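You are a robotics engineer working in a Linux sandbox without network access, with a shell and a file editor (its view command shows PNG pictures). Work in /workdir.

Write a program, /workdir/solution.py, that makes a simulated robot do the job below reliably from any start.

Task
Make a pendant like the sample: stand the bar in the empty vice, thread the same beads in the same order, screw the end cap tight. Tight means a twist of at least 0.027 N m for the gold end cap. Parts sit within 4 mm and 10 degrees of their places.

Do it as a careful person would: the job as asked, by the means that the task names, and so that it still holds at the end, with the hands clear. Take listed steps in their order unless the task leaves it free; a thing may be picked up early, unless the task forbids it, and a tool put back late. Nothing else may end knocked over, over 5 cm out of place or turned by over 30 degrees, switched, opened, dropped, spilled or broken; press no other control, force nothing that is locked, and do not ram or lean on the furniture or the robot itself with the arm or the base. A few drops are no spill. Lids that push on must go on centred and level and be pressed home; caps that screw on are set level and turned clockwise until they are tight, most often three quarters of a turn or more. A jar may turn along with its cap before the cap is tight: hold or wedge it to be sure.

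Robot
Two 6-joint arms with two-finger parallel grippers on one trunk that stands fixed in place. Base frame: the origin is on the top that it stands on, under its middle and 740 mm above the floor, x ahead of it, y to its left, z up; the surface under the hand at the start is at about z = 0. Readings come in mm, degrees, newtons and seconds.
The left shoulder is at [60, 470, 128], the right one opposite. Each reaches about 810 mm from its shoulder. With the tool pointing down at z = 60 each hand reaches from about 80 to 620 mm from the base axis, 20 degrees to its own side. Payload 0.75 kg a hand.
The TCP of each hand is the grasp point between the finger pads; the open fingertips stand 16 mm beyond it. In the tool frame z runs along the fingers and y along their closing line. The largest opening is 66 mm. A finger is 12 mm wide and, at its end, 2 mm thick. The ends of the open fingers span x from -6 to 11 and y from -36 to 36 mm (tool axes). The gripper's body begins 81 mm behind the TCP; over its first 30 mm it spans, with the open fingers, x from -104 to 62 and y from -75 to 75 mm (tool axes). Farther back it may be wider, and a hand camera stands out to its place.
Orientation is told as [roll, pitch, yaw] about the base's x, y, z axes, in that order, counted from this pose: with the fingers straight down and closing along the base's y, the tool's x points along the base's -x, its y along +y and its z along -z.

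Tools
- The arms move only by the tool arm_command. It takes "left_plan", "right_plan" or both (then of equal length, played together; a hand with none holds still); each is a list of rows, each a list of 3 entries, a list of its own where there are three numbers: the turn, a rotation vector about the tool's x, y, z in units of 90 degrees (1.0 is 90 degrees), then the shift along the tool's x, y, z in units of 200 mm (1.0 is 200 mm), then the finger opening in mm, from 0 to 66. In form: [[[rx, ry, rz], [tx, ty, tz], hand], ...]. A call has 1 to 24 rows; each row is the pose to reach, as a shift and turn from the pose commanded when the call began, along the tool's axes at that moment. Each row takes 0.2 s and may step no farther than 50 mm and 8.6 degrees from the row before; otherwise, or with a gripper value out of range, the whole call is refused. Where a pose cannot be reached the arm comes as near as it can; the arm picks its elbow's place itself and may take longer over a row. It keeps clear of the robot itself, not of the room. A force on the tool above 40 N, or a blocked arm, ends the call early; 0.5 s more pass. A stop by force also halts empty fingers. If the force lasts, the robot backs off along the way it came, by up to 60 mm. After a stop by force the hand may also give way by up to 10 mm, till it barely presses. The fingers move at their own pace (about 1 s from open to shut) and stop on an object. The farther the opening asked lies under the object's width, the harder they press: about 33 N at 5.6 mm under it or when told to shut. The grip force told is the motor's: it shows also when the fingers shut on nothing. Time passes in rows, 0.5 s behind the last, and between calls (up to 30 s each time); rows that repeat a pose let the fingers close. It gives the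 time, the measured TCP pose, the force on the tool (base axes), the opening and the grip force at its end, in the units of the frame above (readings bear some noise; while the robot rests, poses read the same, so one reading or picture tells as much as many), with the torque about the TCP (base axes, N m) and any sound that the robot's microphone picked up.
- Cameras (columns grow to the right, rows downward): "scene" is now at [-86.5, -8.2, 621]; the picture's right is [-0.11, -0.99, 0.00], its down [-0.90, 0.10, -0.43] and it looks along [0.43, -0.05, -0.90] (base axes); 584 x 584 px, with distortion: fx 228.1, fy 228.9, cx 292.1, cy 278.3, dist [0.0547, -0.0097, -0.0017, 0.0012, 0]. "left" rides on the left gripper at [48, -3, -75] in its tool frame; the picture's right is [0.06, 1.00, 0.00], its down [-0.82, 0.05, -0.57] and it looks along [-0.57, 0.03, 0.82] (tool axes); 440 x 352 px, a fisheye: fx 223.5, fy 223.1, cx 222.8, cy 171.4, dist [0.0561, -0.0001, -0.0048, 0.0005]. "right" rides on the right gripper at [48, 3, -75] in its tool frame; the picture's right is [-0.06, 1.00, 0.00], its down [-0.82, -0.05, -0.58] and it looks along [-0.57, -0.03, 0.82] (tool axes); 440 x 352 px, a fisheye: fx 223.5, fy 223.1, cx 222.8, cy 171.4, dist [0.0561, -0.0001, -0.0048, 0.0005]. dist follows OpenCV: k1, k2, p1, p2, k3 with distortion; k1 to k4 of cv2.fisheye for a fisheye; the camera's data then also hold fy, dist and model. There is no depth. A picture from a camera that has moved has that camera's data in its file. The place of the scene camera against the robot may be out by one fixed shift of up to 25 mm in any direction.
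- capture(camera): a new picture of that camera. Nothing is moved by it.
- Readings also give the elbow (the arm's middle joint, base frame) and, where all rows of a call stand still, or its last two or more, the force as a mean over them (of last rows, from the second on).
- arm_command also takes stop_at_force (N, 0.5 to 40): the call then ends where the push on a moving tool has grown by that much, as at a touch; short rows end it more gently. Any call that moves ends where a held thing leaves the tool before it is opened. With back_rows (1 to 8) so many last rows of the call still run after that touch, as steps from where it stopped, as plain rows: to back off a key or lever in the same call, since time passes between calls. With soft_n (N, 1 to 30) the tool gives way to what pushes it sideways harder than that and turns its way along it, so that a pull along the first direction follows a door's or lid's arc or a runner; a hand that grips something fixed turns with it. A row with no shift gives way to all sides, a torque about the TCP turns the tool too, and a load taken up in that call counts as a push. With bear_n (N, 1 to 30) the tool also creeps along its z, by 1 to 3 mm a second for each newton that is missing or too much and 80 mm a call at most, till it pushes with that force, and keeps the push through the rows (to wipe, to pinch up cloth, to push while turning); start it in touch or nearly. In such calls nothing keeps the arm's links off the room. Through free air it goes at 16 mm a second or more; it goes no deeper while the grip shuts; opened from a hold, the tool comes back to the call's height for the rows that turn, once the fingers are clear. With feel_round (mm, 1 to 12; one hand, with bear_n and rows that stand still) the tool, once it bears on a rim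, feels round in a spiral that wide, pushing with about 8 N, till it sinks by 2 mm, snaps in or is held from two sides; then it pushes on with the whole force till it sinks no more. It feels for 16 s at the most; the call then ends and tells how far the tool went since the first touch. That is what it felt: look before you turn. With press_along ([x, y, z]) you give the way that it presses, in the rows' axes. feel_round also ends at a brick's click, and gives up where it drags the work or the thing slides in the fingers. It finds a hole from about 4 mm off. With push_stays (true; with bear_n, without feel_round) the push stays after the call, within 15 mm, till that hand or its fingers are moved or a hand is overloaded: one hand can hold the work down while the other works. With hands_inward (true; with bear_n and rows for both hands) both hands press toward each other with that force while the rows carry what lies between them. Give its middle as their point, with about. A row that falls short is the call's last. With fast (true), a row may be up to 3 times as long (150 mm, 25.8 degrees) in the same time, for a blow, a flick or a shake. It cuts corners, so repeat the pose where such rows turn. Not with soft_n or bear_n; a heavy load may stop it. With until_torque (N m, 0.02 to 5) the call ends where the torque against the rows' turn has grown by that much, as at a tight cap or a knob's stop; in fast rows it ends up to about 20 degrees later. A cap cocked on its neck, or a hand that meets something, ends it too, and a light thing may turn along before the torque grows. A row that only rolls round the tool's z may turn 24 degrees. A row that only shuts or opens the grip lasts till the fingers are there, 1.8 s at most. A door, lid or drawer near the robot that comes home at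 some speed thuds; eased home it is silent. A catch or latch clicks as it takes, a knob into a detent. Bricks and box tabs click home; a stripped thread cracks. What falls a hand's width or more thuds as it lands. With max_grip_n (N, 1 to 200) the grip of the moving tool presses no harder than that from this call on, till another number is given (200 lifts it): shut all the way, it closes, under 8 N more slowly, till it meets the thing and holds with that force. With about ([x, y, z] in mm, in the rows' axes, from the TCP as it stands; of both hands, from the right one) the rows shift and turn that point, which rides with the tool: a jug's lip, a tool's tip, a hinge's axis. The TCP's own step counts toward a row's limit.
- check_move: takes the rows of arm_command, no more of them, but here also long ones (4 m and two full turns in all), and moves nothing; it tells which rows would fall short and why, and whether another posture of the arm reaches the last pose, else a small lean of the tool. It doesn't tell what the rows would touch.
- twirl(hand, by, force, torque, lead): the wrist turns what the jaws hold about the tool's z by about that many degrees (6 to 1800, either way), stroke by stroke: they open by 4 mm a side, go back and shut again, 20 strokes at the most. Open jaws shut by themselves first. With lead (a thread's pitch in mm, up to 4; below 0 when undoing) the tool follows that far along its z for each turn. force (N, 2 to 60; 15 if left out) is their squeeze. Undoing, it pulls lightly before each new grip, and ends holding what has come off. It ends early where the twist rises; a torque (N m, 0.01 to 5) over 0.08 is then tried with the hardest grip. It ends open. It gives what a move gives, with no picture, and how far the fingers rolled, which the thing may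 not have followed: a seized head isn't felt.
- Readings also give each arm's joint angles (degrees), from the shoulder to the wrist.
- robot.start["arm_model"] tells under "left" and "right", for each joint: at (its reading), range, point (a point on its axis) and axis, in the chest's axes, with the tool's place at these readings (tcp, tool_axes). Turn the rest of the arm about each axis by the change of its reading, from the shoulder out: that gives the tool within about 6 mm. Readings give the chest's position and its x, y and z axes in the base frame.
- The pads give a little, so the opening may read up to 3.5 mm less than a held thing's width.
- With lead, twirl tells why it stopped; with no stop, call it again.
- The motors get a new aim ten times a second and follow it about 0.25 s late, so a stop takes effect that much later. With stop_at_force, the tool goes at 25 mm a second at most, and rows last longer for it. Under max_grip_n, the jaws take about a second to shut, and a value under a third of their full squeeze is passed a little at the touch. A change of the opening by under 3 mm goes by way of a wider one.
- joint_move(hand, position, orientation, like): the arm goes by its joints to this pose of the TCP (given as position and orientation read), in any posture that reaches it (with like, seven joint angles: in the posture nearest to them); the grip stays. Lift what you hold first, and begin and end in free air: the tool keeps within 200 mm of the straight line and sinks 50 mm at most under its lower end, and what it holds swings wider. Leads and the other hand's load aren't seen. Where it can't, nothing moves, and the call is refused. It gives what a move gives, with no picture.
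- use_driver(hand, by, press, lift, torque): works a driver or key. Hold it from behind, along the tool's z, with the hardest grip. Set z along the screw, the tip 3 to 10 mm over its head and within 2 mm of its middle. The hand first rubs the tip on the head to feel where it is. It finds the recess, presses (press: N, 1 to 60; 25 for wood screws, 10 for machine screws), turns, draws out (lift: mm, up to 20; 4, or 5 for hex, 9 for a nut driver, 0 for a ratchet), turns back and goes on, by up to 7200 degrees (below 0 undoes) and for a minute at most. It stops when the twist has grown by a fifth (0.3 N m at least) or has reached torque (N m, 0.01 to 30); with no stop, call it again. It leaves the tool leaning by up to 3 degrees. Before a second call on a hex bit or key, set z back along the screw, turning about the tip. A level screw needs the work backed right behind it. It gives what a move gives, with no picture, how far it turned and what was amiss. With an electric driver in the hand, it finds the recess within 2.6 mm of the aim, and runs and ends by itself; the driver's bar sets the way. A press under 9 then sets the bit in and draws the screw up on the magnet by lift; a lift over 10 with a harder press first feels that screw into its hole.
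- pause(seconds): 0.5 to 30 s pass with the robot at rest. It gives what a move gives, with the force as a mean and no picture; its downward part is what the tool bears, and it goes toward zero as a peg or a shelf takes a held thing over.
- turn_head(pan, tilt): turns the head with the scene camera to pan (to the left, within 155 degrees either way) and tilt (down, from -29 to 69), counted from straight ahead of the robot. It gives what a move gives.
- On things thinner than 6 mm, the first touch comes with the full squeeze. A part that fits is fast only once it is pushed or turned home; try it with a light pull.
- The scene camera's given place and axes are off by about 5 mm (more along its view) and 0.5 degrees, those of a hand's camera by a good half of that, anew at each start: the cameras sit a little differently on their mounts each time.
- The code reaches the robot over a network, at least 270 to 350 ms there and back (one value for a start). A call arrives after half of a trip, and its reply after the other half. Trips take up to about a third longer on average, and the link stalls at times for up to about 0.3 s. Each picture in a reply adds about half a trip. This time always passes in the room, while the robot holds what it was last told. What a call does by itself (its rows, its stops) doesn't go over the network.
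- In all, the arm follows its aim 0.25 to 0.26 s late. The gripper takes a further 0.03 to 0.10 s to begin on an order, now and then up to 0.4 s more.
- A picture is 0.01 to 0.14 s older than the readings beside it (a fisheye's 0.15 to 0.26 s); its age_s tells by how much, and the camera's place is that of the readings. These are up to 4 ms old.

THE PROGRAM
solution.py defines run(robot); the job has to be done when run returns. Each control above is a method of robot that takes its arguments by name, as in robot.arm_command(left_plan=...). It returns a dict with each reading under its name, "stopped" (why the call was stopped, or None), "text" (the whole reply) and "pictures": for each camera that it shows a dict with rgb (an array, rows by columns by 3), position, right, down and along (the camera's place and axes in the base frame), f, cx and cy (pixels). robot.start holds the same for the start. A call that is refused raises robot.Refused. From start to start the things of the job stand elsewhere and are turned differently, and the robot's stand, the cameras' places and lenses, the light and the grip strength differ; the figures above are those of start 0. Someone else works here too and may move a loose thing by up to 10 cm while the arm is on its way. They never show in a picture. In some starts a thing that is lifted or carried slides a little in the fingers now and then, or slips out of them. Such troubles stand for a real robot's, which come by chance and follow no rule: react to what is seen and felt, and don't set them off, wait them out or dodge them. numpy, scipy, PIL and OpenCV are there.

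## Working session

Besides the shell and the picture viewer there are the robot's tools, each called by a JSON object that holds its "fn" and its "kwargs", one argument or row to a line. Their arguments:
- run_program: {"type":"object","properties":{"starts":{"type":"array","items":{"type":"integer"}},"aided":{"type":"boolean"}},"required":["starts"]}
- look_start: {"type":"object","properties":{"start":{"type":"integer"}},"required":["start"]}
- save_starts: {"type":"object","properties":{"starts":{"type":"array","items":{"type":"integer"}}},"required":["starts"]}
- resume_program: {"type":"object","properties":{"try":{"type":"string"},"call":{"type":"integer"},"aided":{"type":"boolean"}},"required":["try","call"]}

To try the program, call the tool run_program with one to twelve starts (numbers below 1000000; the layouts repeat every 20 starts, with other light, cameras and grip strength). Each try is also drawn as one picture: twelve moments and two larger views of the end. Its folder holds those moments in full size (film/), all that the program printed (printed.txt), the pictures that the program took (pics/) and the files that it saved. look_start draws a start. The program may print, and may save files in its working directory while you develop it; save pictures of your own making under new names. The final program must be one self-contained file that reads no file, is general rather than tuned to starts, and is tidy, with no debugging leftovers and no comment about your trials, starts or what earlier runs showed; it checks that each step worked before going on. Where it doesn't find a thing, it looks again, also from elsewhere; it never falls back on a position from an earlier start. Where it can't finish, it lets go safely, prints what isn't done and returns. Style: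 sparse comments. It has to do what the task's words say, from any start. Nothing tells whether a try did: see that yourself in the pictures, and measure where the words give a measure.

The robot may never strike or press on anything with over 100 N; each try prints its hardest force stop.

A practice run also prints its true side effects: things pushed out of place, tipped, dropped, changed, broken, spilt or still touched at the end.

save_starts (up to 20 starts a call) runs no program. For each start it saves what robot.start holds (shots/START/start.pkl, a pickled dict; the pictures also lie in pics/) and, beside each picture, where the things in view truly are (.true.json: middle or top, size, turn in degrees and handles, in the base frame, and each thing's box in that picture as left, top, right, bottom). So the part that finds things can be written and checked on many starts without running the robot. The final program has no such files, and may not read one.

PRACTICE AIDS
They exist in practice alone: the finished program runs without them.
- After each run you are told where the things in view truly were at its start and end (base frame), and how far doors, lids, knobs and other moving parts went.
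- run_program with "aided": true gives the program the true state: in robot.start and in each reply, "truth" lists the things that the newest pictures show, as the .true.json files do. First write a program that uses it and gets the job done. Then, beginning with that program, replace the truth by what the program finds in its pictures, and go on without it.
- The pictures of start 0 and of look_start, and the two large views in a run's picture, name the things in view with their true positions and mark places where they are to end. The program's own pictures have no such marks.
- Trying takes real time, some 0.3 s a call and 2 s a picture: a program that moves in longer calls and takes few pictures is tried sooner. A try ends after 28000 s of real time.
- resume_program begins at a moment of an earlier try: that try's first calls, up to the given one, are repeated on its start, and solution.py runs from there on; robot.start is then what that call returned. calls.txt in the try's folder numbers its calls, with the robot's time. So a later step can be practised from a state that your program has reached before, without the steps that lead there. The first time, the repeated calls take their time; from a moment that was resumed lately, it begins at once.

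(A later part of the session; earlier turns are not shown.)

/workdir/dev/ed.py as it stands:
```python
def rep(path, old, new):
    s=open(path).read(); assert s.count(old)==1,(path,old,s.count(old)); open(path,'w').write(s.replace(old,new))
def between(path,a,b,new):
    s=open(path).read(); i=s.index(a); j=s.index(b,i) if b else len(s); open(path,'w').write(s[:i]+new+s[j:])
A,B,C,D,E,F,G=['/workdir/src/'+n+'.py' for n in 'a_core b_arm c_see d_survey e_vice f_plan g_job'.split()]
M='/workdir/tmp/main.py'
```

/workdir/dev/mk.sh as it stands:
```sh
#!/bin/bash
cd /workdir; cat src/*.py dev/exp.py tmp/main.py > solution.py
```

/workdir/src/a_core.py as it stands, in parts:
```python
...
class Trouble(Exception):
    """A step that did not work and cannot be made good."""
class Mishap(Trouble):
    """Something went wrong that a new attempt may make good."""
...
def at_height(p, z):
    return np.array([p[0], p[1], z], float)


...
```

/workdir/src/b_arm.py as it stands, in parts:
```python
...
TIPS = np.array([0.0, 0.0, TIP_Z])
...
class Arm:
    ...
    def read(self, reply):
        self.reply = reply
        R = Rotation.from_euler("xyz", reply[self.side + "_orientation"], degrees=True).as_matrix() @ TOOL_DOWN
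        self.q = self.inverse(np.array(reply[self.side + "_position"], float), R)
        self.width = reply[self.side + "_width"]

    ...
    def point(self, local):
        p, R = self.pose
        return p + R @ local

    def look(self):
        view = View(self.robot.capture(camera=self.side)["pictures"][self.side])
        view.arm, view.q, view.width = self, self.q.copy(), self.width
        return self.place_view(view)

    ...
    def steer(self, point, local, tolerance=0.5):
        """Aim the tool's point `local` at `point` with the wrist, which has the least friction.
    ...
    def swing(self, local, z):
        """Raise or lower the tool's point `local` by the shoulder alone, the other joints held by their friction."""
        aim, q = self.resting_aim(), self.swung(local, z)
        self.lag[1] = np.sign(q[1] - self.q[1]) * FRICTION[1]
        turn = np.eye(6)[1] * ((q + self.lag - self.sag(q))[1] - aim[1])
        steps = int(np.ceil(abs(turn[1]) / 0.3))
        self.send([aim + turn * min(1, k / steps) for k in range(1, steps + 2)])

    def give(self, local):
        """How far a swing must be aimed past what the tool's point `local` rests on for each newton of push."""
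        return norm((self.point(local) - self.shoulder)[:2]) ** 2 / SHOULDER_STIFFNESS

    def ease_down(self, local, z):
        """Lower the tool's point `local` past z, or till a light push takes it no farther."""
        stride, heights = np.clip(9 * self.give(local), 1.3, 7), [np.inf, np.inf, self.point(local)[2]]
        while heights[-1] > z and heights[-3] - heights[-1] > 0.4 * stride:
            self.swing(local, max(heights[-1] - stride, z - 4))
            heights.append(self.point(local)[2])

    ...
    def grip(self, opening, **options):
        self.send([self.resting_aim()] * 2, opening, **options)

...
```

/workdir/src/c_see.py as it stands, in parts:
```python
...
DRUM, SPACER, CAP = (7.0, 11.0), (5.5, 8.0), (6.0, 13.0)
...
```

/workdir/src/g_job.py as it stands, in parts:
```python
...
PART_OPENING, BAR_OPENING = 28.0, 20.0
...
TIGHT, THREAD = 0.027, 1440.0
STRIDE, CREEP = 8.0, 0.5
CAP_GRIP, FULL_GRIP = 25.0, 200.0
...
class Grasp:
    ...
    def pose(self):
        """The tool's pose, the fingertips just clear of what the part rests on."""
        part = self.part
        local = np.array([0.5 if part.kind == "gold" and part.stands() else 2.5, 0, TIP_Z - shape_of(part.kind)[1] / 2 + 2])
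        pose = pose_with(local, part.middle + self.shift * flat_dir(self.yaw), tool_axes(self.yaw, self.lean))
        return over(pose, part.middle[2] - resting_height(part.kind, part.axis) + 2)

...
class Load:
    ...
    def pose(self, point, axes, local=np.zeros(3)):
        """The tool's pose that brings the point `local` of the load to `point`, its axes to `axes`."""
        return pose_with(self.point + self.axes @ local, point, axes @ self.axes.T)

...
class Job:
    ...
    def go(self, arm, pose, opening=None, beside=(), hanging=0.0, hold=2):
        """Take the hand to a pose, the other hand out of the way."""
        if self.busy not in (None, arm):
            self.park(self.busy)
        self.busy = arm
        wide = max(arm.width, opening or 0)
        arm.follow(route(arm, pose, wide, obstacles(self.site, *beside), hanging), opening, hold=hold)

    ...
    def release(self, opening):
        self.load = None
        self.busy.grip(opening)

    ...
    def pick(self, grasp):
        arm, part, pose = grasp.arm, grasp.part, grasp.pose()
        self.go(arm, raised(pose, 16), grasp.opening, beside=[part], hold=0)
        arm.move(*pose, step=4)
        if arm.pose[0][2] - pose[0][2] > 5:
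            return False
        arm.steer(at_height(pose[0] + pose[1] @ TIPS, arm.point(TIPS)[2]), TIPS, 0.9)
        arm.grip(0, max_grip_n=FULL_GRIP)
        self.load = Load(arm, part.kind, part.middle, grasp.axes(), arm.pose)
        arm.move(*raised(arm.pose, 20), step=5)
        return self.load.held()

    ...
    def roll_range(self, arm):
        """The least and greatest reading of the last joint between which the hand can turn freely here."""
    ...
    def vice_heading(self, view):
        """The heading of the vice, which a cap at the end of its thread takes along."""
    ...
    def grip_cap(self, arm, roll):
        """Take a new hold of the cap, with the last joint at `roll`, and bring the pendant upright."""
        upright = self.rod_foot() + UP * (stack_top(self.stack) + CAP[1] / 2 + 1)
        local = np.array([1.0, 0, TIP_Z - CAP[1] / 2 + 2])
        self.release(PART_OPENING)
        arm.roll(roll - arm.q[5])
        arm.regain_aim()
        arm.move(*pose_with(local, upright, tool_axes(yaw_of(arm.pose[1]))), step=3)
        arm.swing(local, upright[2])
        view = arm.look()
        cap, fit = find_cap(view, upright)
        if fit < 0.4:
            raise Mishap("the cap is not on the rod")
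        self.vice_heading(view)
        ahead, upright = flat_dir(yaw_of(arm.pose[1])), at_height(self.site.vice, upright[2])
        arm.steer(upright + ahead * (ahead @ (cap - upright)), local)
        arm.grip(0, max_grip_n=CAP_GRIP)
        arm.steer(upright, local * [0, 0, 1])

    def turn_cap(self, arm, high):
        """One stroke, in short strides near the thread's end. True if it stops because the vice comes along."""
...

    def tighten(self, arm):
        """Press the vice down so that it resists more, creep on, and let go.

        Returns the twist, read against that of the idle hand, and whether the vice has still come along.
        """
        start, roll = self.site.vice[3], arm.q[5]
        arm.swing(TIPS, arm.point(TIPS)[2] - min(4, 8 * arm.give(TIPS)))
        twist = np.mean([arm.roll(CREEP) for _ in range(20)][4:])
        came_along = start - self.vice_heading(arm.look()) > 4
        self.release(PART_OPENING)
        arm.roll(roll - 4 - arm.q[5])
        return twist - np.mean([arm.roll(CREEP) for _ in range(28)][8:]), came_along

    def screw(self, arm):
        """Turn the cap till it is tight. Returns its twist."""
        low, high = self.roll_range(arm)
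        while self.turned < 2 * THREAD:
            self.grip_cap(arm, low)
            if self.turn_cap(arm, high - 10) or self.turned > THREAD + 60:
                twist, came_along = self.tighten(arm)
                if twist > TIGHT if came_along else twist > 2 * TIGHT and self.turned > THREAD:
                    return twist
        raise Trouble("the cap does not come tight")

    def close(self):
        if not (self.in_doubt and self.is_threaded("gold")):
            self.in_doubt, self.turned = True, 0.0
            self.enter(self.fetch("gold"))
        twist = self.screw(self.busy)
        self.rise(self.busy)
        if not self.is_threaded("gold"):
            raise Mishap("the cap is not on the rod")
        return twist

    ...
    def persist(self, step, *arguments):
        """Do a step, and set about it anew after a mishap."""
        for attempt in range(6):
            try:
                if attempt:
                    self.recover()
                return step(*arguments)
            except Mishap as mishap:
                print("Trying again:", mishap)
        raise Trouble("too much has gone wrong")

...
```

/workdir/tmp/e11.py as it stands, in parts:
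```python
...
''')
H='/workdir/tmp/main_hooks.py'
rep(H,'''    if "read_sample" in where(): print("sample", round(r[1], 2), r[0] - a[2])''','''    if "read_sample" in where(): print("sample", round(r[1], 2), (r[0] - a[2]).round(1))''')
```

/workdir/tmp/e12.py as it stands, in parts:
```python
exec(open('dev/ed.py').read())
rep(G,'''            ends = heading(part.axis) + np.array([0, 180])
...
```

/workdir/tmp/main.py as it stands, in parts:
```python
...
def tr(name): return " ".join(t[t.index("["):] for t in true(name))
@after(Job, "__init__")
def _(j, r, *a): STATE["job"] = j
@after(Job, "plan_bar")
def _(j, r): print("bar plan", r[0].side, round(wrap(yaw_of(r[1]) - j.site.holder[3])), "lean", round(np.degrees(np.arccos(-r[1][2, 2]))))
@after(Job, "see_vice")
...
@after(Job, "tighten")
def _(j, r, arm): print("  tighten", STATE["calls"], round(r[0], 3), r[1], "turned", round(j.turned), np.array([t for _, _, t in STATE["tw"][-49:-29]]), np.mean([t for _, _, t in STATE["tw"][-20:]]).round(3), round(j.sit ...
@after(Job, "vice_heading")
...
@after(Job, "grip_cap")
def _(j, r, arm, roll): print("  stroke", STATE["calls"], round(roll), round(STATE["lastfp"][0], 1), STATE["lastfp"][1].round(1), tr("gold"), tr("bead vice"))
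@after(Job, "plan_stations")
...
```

```bash
cd /workdir; for s in 94 72 75 78; do echo == $s; grep -E "^  peck [0-9]+ \[|tighten|turn True|^examine.*gold|pick failed|down|stations|^Try|grip close/fetch" runs/038_start$s/out.txt | cut -c1-250; done
```

```text
== 94
stations {'right': (0, 45)}
  peck 34 [-0.  -0.6] IN  7.2 rod [-2.  -1.6 73.5] 0.9 load [ 3.2  0.4 12.8] | 76.5>75.4 71.0>71.2 65.0>66.3
  peck 45 [ 0.7 -0.4] IN  10.0 rod [ 0.2 -0.3 73. ] 0.8 load [ 1.7  0.2 12.2] | 76.0>74.6 70.5>71.0 64.5>63.0
  peck 56 [0.7 0.2] IN  7.7 rod [ 0.1 -0.3 73.5] 0.9 load [ 2.1 -0.1 12.1] | 76.5>76.7 71.0>71.4 65.0>65.8
  peck 67 [1.7 0.5] out -0.6 rod [ 0.2 -0.1 73. ] 0.7 load [ 3.4  0.1 12. ] | 76.0>75.9 70.5>73.9 66.9>73.8 66.8>73.6
  peck 70 [ 0.8 -0.4] out 0.1 rod [-0.2 -0.2 73.5] 0.7 load [ 3.4  0.2 12. ] | 83.0>81.7 76.5>75.8 71.0>73.9 66.9>73.5 66.5>73.4
  peck 73 [0.2 0.3] IN  9.0 rod [-0.4 -0.2 73.5] 0.7 load [ 3.4  0.1 12. ] | 83.5>81.6 76.5>76.7 71.0>71.2 65.0>64.5
  peck 84 [0.7 0.3] out -0.9 rod [-0.2 -0.2 73. ] 0.5 load [ 2.3  0.2 11.9] | 76.0>75.1 70.5>74.1 67.1>73.9 66.9>73.9
  peck 87 [1.6 0.4] out -0.9 rod [ 1.8  1.3 73. ] 0.7 load [ 2.3  0.2 11.9] | 83.0>81.7 76.0>75.9 70.5>74.1 67.1>73.9 66.9>73.9
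  peck 90 [0.3 0.1] IN  5.4 rod [ 3.3  1.9 73. ] 0.8 load [ 2.3  0.2 11.9] | 83.0>79.8 76.0>75.3 70.5>74.2 67.2>67.6
  peck 101 [-0.6  0.2] IN  8.2 rod [ 2.6  1.7 73.5] 0.6 load [ 4.2  0.2 12.3] | 76.5>76.8 71.0>69.1 65.0>65.3
examine 108 r (-180, -12, -2.5, 28.0) gold True [ 267.8 -233.5    6. ] -30 1.79 [ 267 -233    6] y-115 t89
examine 110 r (0, 15, 5, 28.0) gold True [ 267.7 -233.     6. ] -30 0.87 [ 267 -233    6] y-115 t89
  grip close/fetch/pick 10.6 32.5
  down gold [ 185. -142.   18.] 15
examine 112 r (75, 0, 0, 28.0) gold True [ 178.  -141.3   18. ] 70 1.85 [ 178 -142   18] y-23 t88
examine 114 l (-110, 37, 0, 28.0) gold True [ 178.5 -141.2   18. ] 70 2.24 [ 178 -142   18] y-23 t88
  grip close/fetch/pick 10.6 33.0
  down gold [299.  39.   6.] -31
examine 116 r (60, 0, 0, 28.0) gold True [299.5  39.    6.5] up 1.76 [299  38   6] y-1 t0
  grip close/fetch/pick 10.6 33.0
  peck 122 [-0.9  0.1] IN  -0.6 rod [-0.6 -0.1 73. ] 0.8 load [ 1.5  0.2 10.7] | 76.0>76.4 70.5>73.2 66.2>73.0 66.0>72.8 83.8>82.4 79.3>80.1
   turn True 1443:117.8/-0.13 1451:115.8/0.14 1458:109.1/0.20 [ 304 -174   97] y-28 t0 [ 304 -175   12] y-71 t0
  tighten 773 0.087 False turned 1458 [0.17 0.21 0.23 0.19 0.21 0.22 0.23 0.19 0.21 0.22 0.24 0.2  0.18 0.22 0.17 0.19 0.18 0.19 0.22 0.19] 0.114 107.8 [ 304 -174   97] y-30 t0 [ 304 -175   12] y-73 t0
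== 72
stations {'left': (0, -75), 'right': (0, 75)}
  peck 36 [0.2 0.1] IN  6.8 rod [ 0.2 -0.1 73. ] 1.0 load [ 1.1  0.6 12.4] | 76.0>77.0 70.5>68.8 64.5>66.2
  peck 47 [0.1 0.3] IN  7.6 rod [ 0.  -0.4 73. ] 0.9 load [ 2.5  0.5 12.5] | 76.0>74.8 70.5>70.3 64.5>65.4
  peck 58 [ 0.7 -0.1] IN  5.9 rod [ 0.1 -0.2 73. ] 0.9 load [ 2.   0.4 11.4] | 76.0>75.9 70.5>71.8 64.8>67.1
  peck 69 [1.3 0.5] IN  8.5 rod [ 0.  -0.3 73.5] 0.8 load [ 3.1  0.3 11.7] | 76.5>76.9 71.0>72.2 65.2>65.0
  peck 80 [ 0.3 -0.6] out 2.1 rod [-0.4  0.1 73. ] 0.9 load [ 3.1  0.6 11.8] | 76.0>78.0 71.1>71.6 64.6>71.0 64.5>70.9
  peck 83 [1.9 0.2] out 1.9 rod [-0.6 -0.1 73. ] 0.9 load [ 3.2  0.6 11.8] | 83.0>77.5 76.0>74.9 70.5>71.2 64.5>71.1 64.5>71.1
  peck 86 [-0.4  0.4] IN  8.3 rod [-0.4  0.  73. ] 0.8 load [ 3.2  0.6 11.8] | 83.0>79.0 76.0>76.3 70.5>70.1 64.5>64.7
  peck 97 [1.8 0.2] out 1.0 rod [ 0.3  0.2 73.5] 0.7 load [ 3.5  0.4 12.9] | 76.5>76.6 71.0>72.5 65.5>72.3 65.3>72.5
  peck 100 [-0.9  0.3] IN  5.4 rod [-0.  -0.3 73.5] 0.5 load [ 3.5  0.5 12.9] | 83.5>79.0 76.5>75.5 67.8>68.1
examine 107 l (-45, 0, 0, 28.0) gold True [331.1 217.9   6.5] up 1.48 [331 217   6] y95 t0
  grip close/fetch/pick 10.5 33.0
  peck 113 [-0.2  0.4] IN  5.6 rod [ 0.8  1.8 74. ] 0.7 load [ 1.2  0.6 11.9] | 77.0>74.1 66.9>67.3 78.3>73.8 80.3>74.2 82.3>77.3 73.8>74.9
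   turn True 1443:135.5/-0.11 1450:134.1/0.24 1458:133.0/0.24 1466:132.1/0.13 1474:132.6/0.19 1482:131.4/0.24 1490:130.0/0.18 [186 -16 109] y55 t0 [186 -16  24] y131 t0
  tighten 752 0.061 False turned 1490 [0.23 0.21 0.21 0.17 0.15 0.17 0.17 0.2  0.16 0.2  0.13 0.19 0.16 0.17 0.19 0.18 0.19 0.14 0.17 0.18] 0.11 129.2 [186 -17 109] y54 t1 [186 -16  24] y129 t0
== 75
stations {'left': (0, -60)}
  peck 34 [ 0.5 -0.9] IN  8.9 rod [ 2.8  3.  73. ] 0.9 load [ 2.6  0.1 13.2] | 76.0>77.3 70.5>70.9 64.5>64.1
  peck 45 [-0.5 -1.1] IN  7.2 rod [-0.2 -0.1 73. ] 0.8 load [ 2.4 -0.2 11.6] | 76.0>75.6 70.5>69.2 64.5>65.8
  peck 56 [-0.8 -1.1] IN  8.3 rod [-0. -0. 73.] 0.9 load [ 2.8 -0.1 11.2] | 76.0>75.4 70.5>69.7 64.5>64.7
  down orange [119. 121.   6.] 12
  peck 69 [-1.3 -0.9] IN  8.4 rod [ 0.2 -0.2 72.5] 0.6 load [ 1.8 -0.2 11.1] | 75.5>75.8 70.0>68.1 64.0>64.1
  down blue [120.  81.   6.] -1
  peck 82 [-1.5 -0.5] IN  8.0 rod [-0.1 -0.2 73. ] 0.8 load [ 2.7 -0.2 11.5] | 76.0>75.9 70.5>69.2 64.5>65.0
  peck 93 [-1.6 -0.7] IN  9.2 rod [ 0.3 -0.2 73. ] 0.7 load [ 2.2  0.  13.6] | 76.0>74.9 70.5>70.6 64.5>63.8
examine 100 l (-75, 0, 0, 28.0) gold True [155.1 -62.    6.5] up 1.86 [155 -63   6] y-150 t0
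  grip close/fetch/pick 10.5 33.1
  peck 106 [-1. -1.] out -6.2 rod [-0.2  0.4 72.5] 1.1 load [ 1.   0.1 11.5] | 70.0>73.3 66.3>73.0 66.0>72.9 83.9>80.2 85.9>81.0 87.9>85.5
  peck 111 [-1.7 -1.1] IN  2.1 rod [-0.3  0.1 72.5] 0.8 load [ 1.   0.1 11.5] | 64.3>70.2 64.0>70.2 81.2>77.0 83.2>77.6 85.2>80.6 76.7>76.9
   turn True 1436:135.6/-0.07 1443:135.0/0.13 1451:134.8/0.19 1459:133.6/0.18 1467:134.0/0.15 1475:133.5/0.20 1483:131.0/0.23 1491:127.9/0.22 [312  69 109] y-147 t0 [312  70  24] y128 t0
  tighten 716 0.045 False turned 1491 [0.17 0.13 0.17 0.15 0.18 0.14 0.15 0.14 0.13 0.11 0.16 0.15 0.15 0.14 0.15 0.11 0.12 0.16 0.12 0.1 ] 0.091 126.6 [312  69 109] y-147 t0 [312  69  24] y127 t0
   turn True 1491:126.6/0.10 1491:126.5/-0.11 1499:124.5/0.13 1507:122.5/0.15 1514:120.5/0.18 [312  66 110] y-155 t2 [313  69  24] y121 t0
  tighten 785 0.094 False turned 1514 [0.19 0.22 0.2  0.23 0.17 0.21 0.21 0.23 0.23 0.2  0.18 0.19 0.18 0.21 0.17 0.19 0.2  0.18 0.21 0.19] 0.101 118.4 [313  67 109] y-157 t1 [313  68  24] y119 t0
== 78
stations {'left': (0, -45)}
  peck 34 [-0.5  0.2] IN  8.2 rod [ 2.7 -0.7 73. ] 0.8 load [ 3.4  0.1 13.8] | 76.0>75.1 70.5>69.8 64.5>64.8
  peck 45 [-0.4  0.1] IN  9.6 rod [-0.1 -0.6 72.5] 0.8 load [ 2.5  0.6 12. ] | 75.5>74.5 70.0>69.6 64.1>62.9
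  peck 56 [-0.7 -0.1] IN  8.6 rod [-0.1 -0.4 73. ] 0.7 load [ 3.   0.6 11.1] | 76.0>75.3 70.5>69.6 64.5>64.4
  peck 67 [-0.3 -0. ] IN  8.3 rod [-0.5 -0.2 73.5] 0.5 load [ 2.1  0.6 11.5] | 76.5>75.6 71.0>70.1 65.0>65.2
  down blue [320.   0.   6.] 0
  peck 80 [0.6 0.6] IN  6.2 rod [ 0.1 -0.5 73. ] 0.4 load [ 3.8  0.7 12.5] | 76.0>75.7 70.5>73.3 67.8>72.9 67.5>66.8
Trying again: the blue part sits askew in the fingers
  down blue [384.   1.   6.] 15
  peck 91 [0.5 0.9] out 2.3 rod [ 0.3  0.5 73.5] 0.4 load [ 2.7  0.5 14.5] | 76.5>75.6 71.0>72.7 67.3>71.8 66.4>71.2
  peck 94 [-0.6 -1.2] IN  6.9 rod [ 0.3 -0.  73. ] 0.3 load [ 2.2  0.8 14.5] | 83.5>79.9 76.0>75.3 70.5>71.5 66.0>66.1
  down silver [127.  81.  16.] -24
  peck 107 [-1.4  0.1] IN  8.8 rod [ 0.3 -0.2 72.5] 0.5 load [ 4.3  0.1 12.2] | 75.5>75.4 70.2>69.6 64.2>63.7
examine 114 l (-30, 0, 0, 28.0) gold True [359.6 317.2   6.5] up 1.53 [359 318   6] y-158 t0
  grip close/fetch/pick 10.8 24.8
  peck 120 [-0.5 -0.1] IN  4.4 rod [-0.4 -0.1 73.5] 0.7 load [ 1.1  0.7 10.7] | 76.5>74.5 69.3>70.0 65.0>68.5 79.5>78.7 75.0>75.6
   turn True 1443:84.1/-0.08 1451:84.4/0.15 1458:83.4/0.17 1467:82.9/0.16 1475:78.6/0.16 [120 180 110] y178 t1 [120 180  24] y78 t0
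  tighten 746 0.059 False turned 1475 [0.17 0.16 0.16 0.15 0.16 0.15 0.18 0.15 0.2  0.19 0.21 0.18 0.14 0.17 0.14 0.15 0.18 0.17 0.22 0.21] 0.116 76.6 [119 178 109] y176 t1 [120 180  24] y76 t0
```

```bash
cd /workdir; python - <<'E'
exec(open('dev/ed.py').read())
rep(B,'np.clip(9 * self.give(local), 1.3, 7)','np.clip(4.5 * self.give(local), 1.3, 7)')
rep(G,'''        if arm.pose[0][2] - pose[0][2] > 5:
            return False
        arm.steer(at_height(pose[0] + pose[1] @ TIPS, arm.point(TIPS)[2]), TIPS, 0.9)
''','''        tips = pose[0] + pose[1] @ TIPS
        if arm.point(TIPS)[2] > tips[2] + 1.5:
            arm.swing(TIPS, tips[2])
        if arm.point(TIPS)[2] > tips[2] + 5:
            return False
        arm.steer(at_height(tips, arm.point(TIPS)[2]), TIPS, 0.9)
''')
rep(G,'''        arm.grip(0, max_grip_n=CAP_GRIP)
''','''        arm.grip(0, max_grip_n=CAP_GRIP)
        if arm.width < CAP[0]:
            raise Mishap("the fingers have missed the cap")
''')
between(G,'    def tighten(self','    def close(self','''    def tighten(self, arm):
        """Press the vice down so that it resists more, creep on and let go. Returns the twist over that of the idle hand."""
        roll = arm.q[5]
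        arm.swing(TIPS, arm.point(TIPS)[2] - min(4, 8 * arm.give(TIPS)))
        twist = np.mean([arm.roll(CREEP) for _ in range(20)][4:])
        self.vice_heading(arm.look())
        self.release(PART_OPENING)
        arm.roll(roll - 4 - arm.q[5])
        return twist - np.mean([arm.roll(CREEP) for _ in range(28)][8:])

    def screw(self, arm):
        """Turn the cap till it is tight. Returns its twist."""
        low, high = self.roll_range(arm)
        while self.turned < 2 * THREAD:
            self.grip_cap(arm, low)
            came_along = self.turn_cap(arm, high - 10)
            if came_along or self.turned > THREAD + 60:
                twist = self.tighten(arm)
                if twist > (TIGHT if came_along else 2 * TIGHT):
                    return twist
        raise Trouble("the cap does not come tight")

''')
rep(G,'for attempt in range(6):','for attempt in range(8):')
s=open('tmp/main_hooks.py').read()
s=s.replace('round(r[0], 3), r[1], "turned"','round(r, 3), "turned"').replace('''round(roll), round(STATE["lastfp"][0], 1), STATE["lastfp"][1].round(1), tr("gold")''','''round(roll), tr("gold")''')
open('tmp/main_hooks.py','w').write(s)
E
cp tmp/main_hooks.py tmp/main.py; sh dev/mk.sh; python -c "import solution"; cat src/e_vice.py
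```

```text
# ---------------------------------------------------------------- the vice and the bar

VICE_RADIUS, VICE_FOOT, VICE_TOP = 30.0, 6.0, 24.0
VICE_BLOCK, SLOT = np.array([36.0, 28.0]), np.array([17.0, 4.0])
HOLDER, HOLDER_TOP = np.array([36.3, 24.3]), 26.0
# The bar from its foot up: half the tab's width, the depth in a slot, the collar's top, the rod's tip.
TAB, SEAT, COLLAR, BAR = 8.0, 12.0, 18.0, 85.0
ROD_RADIUS, CHAMFER, EYE = 1.5, 0.7, 4.0


def brightness(view):
    return (view.rgb.astype(np.float32).mean(2) / 255) ** 1.5


def blueness(view):
    return (view.rgb[..., 2].astype(np.float32) / 255) ** 1.5


def fit_edges(views, model, x0, spread, reaches, image=brightness):
    """Fit parameters so that the edges of model(x, view) lie on steps in brightness.

    The model gives points, tangents, the sign of each step (0: either) and a weight (0: hidden).
    Reaches are in mm. Returns the parameters and the share of the points that met an edge.
    """
    x0 = np.array(x0, float)
    x, share = x0.copy(), 0.0
    pictures = [cv2.GaussianBlur(image(view), (0, 0), 0.5) for view in views]
    for reach in reaches:
        sights, visible = [], 0
        for view, picture in zip(views, pictures):
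            points, tangents, signs, weight = model(x, view)
            uv, normal = outline_of(view, points, tangents)
            pixels = max(1.5, reach * view.px_per_mm(points[0]))
            weight = weight * view.inside(uv, 3) * np.all(
                [sample(free_pixels(view), uv + k * normal) > 0.9 for k in (-2, 2)], axis=0)
            offset, strength = find_edges(picture, uv, normal, pixels, signs)
            use = (weight > 0) & (strength > 0.03)
            visible += (weight > 0).sum()
            sights.append((view, use, (uv + normal * offset[:, None])[use], normal[use], weight[use]))
        weights = np.concatenate([s[-1] for s in sights])
        if len(weights) < len(x) + 6:
            return x, 0.0

        def gaps(y):
            return np.concatenate([((view.project(model(y, view)[0][use]) - target) * normal).sum(1)
                                   for view, use, target, normal, _ in sights])

        def misfit(y):
            d = gaps(y) / max(0.3, reach / 6)
            return np.r_[weights * d / (1 + d * d / 2) ** 0.45, 2 * (y - x0) / spread]

        x = least_squares(misfit, x, x_scale=np.minimum(spread, 1.0), max_nfev=10, ftol=1e-3).x
        share = (np.abs(gaps(x)) < 0.7).sum() / visible
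    return x, share


def rectangle(size, z, counts):
    """Points and anticlockwise tangents on a level rectangle."""
    corners = np.array([[1, 1, 0], [-1, 1, 0], [-1, -1, 0], [1, -1, 0]]) * np.r_[size / 2, 0] + UP * z
    sides = [along_edges([(corners[k], corners[(k + 1) % 4])], counts[k % 2]) for k in range(4)]
    return [np.concatenate(part) for part in zip(*sides)]


def vice_axes(x):
    return from_rotvec([x[4], x[5], 0]) @ rot_z(x[3])


def vice_edges(x, view):
    """x: the slot's middle on the block's top, its heading, and the vice's tilt about x and y."""
    R = vice_axes(x)
    eye = R.T @ (view.pos - x[:3]) + UP * VICE_TOP
    t = np.radians(np.arange(0, 360, 9))
    out = np.c_[np.cos(t), np.sin(t), 0 * t]
    far = out @ eye < VICE_RADIUS
    rim = out * VICE_RADIUS + UP * VICE_FOOT * far[:, None]
    past = rim + (eye - rim) * ((np.linspace(VICE_FOOT, VICE_TOP, 5)[:, None] - rim[:, 2]) / (eye - rim)[:, 2])[..., None]
    hidden = (np.abs(past[..., :2]) < VICE_BLOCK / 2 + 1.5).all(-1).any(0)
    top, slot = rectangle(VICE_BLOCK, VICE_TOP, (8, 7)), rectangle(SLOT, VICE_TOP, (7, 2))
    points, tangents = np.r_[rim, top[0], slot[0]], np.r_[np.cross(UP, out), top[1], slot[1]]
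    signs = np.r_[np.full(len(rim), -1), np.zeros(len(top[0])), np.full(len(slot[0]), -1)]
    weight = np.r_[0.6 * ~hidden, np.ones(len(top[0]) + len(slot[0]))]
    return x[:3] + (points - UP * VICE_TOP) @ R.T, tangents @ R.T, signs, weight


def holder_edges(x, view):
    """x: the middle of the holder's top and its heading."""
    R = rot_z(x[3])
    eye = R.T @ (view.pos - x[:3])
    points, tangents = rectangle(HOLDER, 0.0, (9, 6))
    near = (np.cross(tangents, UP) * (eye - points)).sum(1) > 0
    points = points - UP * near[:, None] * (HOLDER_TOP - BOARD_Z)
    return x[:3] + points @ R.T, tangents @ R.T, np.full(len(points), -1), np.ones(len(points))


def nearest_views(views, point, count):
    """The views that show the point largest and unhidden."""
    def size(view):
        uv = view.project(point + 20 * np.array([[1, 0, 0], [-1, 0, 0], [0, 1, 0], [0, -1, 0]]))
        return view.px_per_mm(point) * (view.inside(uv, 4) * sample(free_pixels(view), uv)).mean() ** 2
    return sorted(views, key=size, reverse=True)[:count]


def place_vice(views, board, middle):
    """Fit a vice near `middle`: flat on the board, flat on the table, or propped on the board's edge."""
    views = nearest_views(views, middle, 4)
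    out = board.outward(middle)
    guesses = [(board.level(middle), 0.0)]
    if -6 < board.beyond(middle) < VICE_RADIUS + 4:
        slope = np.degrees(np.arctan2(BOARD_Z, VICE_RADIUS + max(board.beyond(middle), 0)))
        guesses.append((VICE_RADIUS * np.sin(np.radians(slope)), slope))
    fits = []
    for level, slope in guesses:
        tilt = slope * np.cross(UP, out)
        top = at_height(middle, level) + from_rotvec(tilt) @ UP * VICE_TOP
        spread = np.array([4, 4, 1, 20, 0.05, 0.05]) + (slope > 0) * np.array([0, 0, 1, 0, 3, 3])
        fits += [fit_edges(views, vice_edges, np.r_[top, yaw, tilt[:2]], spread, (7, 4, 2)) for yaw in range(0, 180, 30)]
    return max(fits, key=lambda fit: fit[1])


def place_sample(views, place):
    """The top of the sample's vice, found by the cap straight over it."""
    cap = at_height(place, BOARD_Z + VICE_TOP - SEAT + BAR)
    return at_height(find_part(nearest_views(views, cap, 5), "gold", cap, 10)[0], BOARD_Z + VICE_TOP)


def centre_on_sample(view, place):
    """Turn a view's camera till the sample's cap shows where it should. False if the cap is not there."""
    cap = place + UP * (BAR - SEAT)
    seen, fit = find_part([view], "gold", cap, 9, heights=(-6, 0, 6))
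    view.R = from_rotvec(np.degrees(np.cross(unit(seen - view.pos), unit(cap - view.pos)))) @ view.R
    return fit > 1 and top_colour([view], Part("gold", cap)) == "gold"


def rod_score(view, foot, tips, free):
    """How well the outline of the rod's free, chamfered end fits, for each place of its tip."""
    axis, sight = unit(tips - foot)[:, None], unit(tips - view.pos)[:, None]
    side = unit(np.cross(axis, sight))
    turn = np.radians(np.arange(10, 171, 20))[:, None]
    normal = np.cos(turn) * side + np.sin(turn) * np.cross(sight, side)
    rise = (normal * axis).sum(-1, keepdims=True)
    out = unit(normal - rise * axis)
    end = np.where(rise < 0.707, ROD_RADIUS * out - CHAMFER * axis, (ROD_RADIUS - CHAMFER) * out)
    down = np.linspace(1.2, min(free, 24), 10)[:, None] * axis
    points = tips[:, None] + np.concatenate([ROD_RADIUS * side - down, -ROD_RADIUS * side - down, end], axis=1)
    tangents = np.concatenate([down, -down, np.cross(sight, normal)], axis=1)
    uv, outward = outline_of(view, points, tangents)
    return (rim_score(view, uv, outward) + 0.2 * edge_score(view, uv, outward)).mean(1)


def end_score(view, feet, ups):
    """How clearly the rod is there up to its tip and not beyond it."""
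    there, beyond = (rod_score(view, feet, feet + ups * length, 6) for length in (BAR, BAR + 7))
    return there - beyond


def tab_score(view, feet, axes):
    """How well the face of the tab, a D with a hole, fits for each place of the bar's foot with its axes."""
    corners = np.array([[-TAB, 0, TAB], [-TAB, 0, 0], [0, 0, 0], [TAB, 0, 0], [TAB, 0, TAB]])
    points, tangents = along_edges([(corners[k], corners[k + 1]) for k in (0, 1, 2, 3)], 6)
    for radius, turns in ((TAB, np.r_[10:50:12, 134:180:12]), (EYE, np.arange(0, 360, 30))):
        out = np.array([rot_y(-turn)[:, 0] for turn in turns])
        points, tangents = np.r_[points, UP * TAB + radius * out], np.r_[tangents, np.cross(out, [0, 1, 0])]
    turned = axes.swapaxes(1, 2)
    return edge_score(view, *outline_of(view, feet[:, None] + (points + [0, ROD_RADIUS, 0]) @ turned, tangents @ turned)).mean(1)


def share_followed(views, patch, shift):
    """What share of the hand's shift between two pictures the surface at `patch` has followed."""
    shares = np.linspace(-0.3, 1.5, 19)
    colours = []
    for view, sign in zip(views, (-0.5, 0.5)):
        uv = view.project(patch + sign * shares[:, None, None] * shift)
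        seen = sample(free_pixels(view), uv) > 0.9
        colours.append(np.where(seen[..., None], sample(to_lab(view.rgb), uv), np.nan))
    return shares[np.nanmean(norm(colours[0] - colours[1]), axis=1).argmin()]


def stack_colours(view, collar):
    """For each colour, how much of it shows at each mm up a pendant from its collar."""
    heights = np.arange(0.5, BAR - COLLAR + 12)
    votes = np.zeros((len(heights), len(SIDE_HUES)))
    front = unit(at_height(view.pos - collar, 0))
    for turn in (-20, 0, 20):
        uv = view.project(collar + heights[:, None] * UP + 6.3 * rot_z(turn) @ front)
        seen = view.inside(uv, 2) & (sample(free_pixels(view), uv) > 0.9)
        votes[np.arange(len(uv)), side_colours(sample(view.rgb.astype(np.float32), uv) / view.arm.white)] += seen
    return dict(zip(SIDE_HUES, votes.T))


def read_order(colours):
    """The beads, from the collar up, that best explain the colours below the cap."""
    best = {0: (0.0, [])}
    for top in range(1, int(BAR - COLLAR) - 2):
        options = []
        for kind in colours:
            low = top - int(shape_of(kind)[1])
            if kind != "gold" and low in best:
                options.append((best[low][0] + colours[kind][low:top].sum(), best[low][1] + [kind]))
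        if options:
            best[top] = max(options)
    return max((score + colours["gold"][top:top + int(CAP[1])].sum(), order) for top, (score, order) in best.items())[1]
```

```bash
cd /workdir; ls; wc -l src/*.py; ls runs | tail -8
```

```text
__pycache__
dev
out.txt
pics
runs
shots
solution.py
src
start0
tmp
   204 src/a_core.py
   269 src/b_arm.py
   241 src/c_see.py
   310 src/d_survey.py
   203 src/e_vice.py
   105 src/f_plan.py
   904 src/g_job.py
  2236 total
036_start76
037_start76
038_start72
038_start75
038_start77
038_start78
038_start94
038_start96
```

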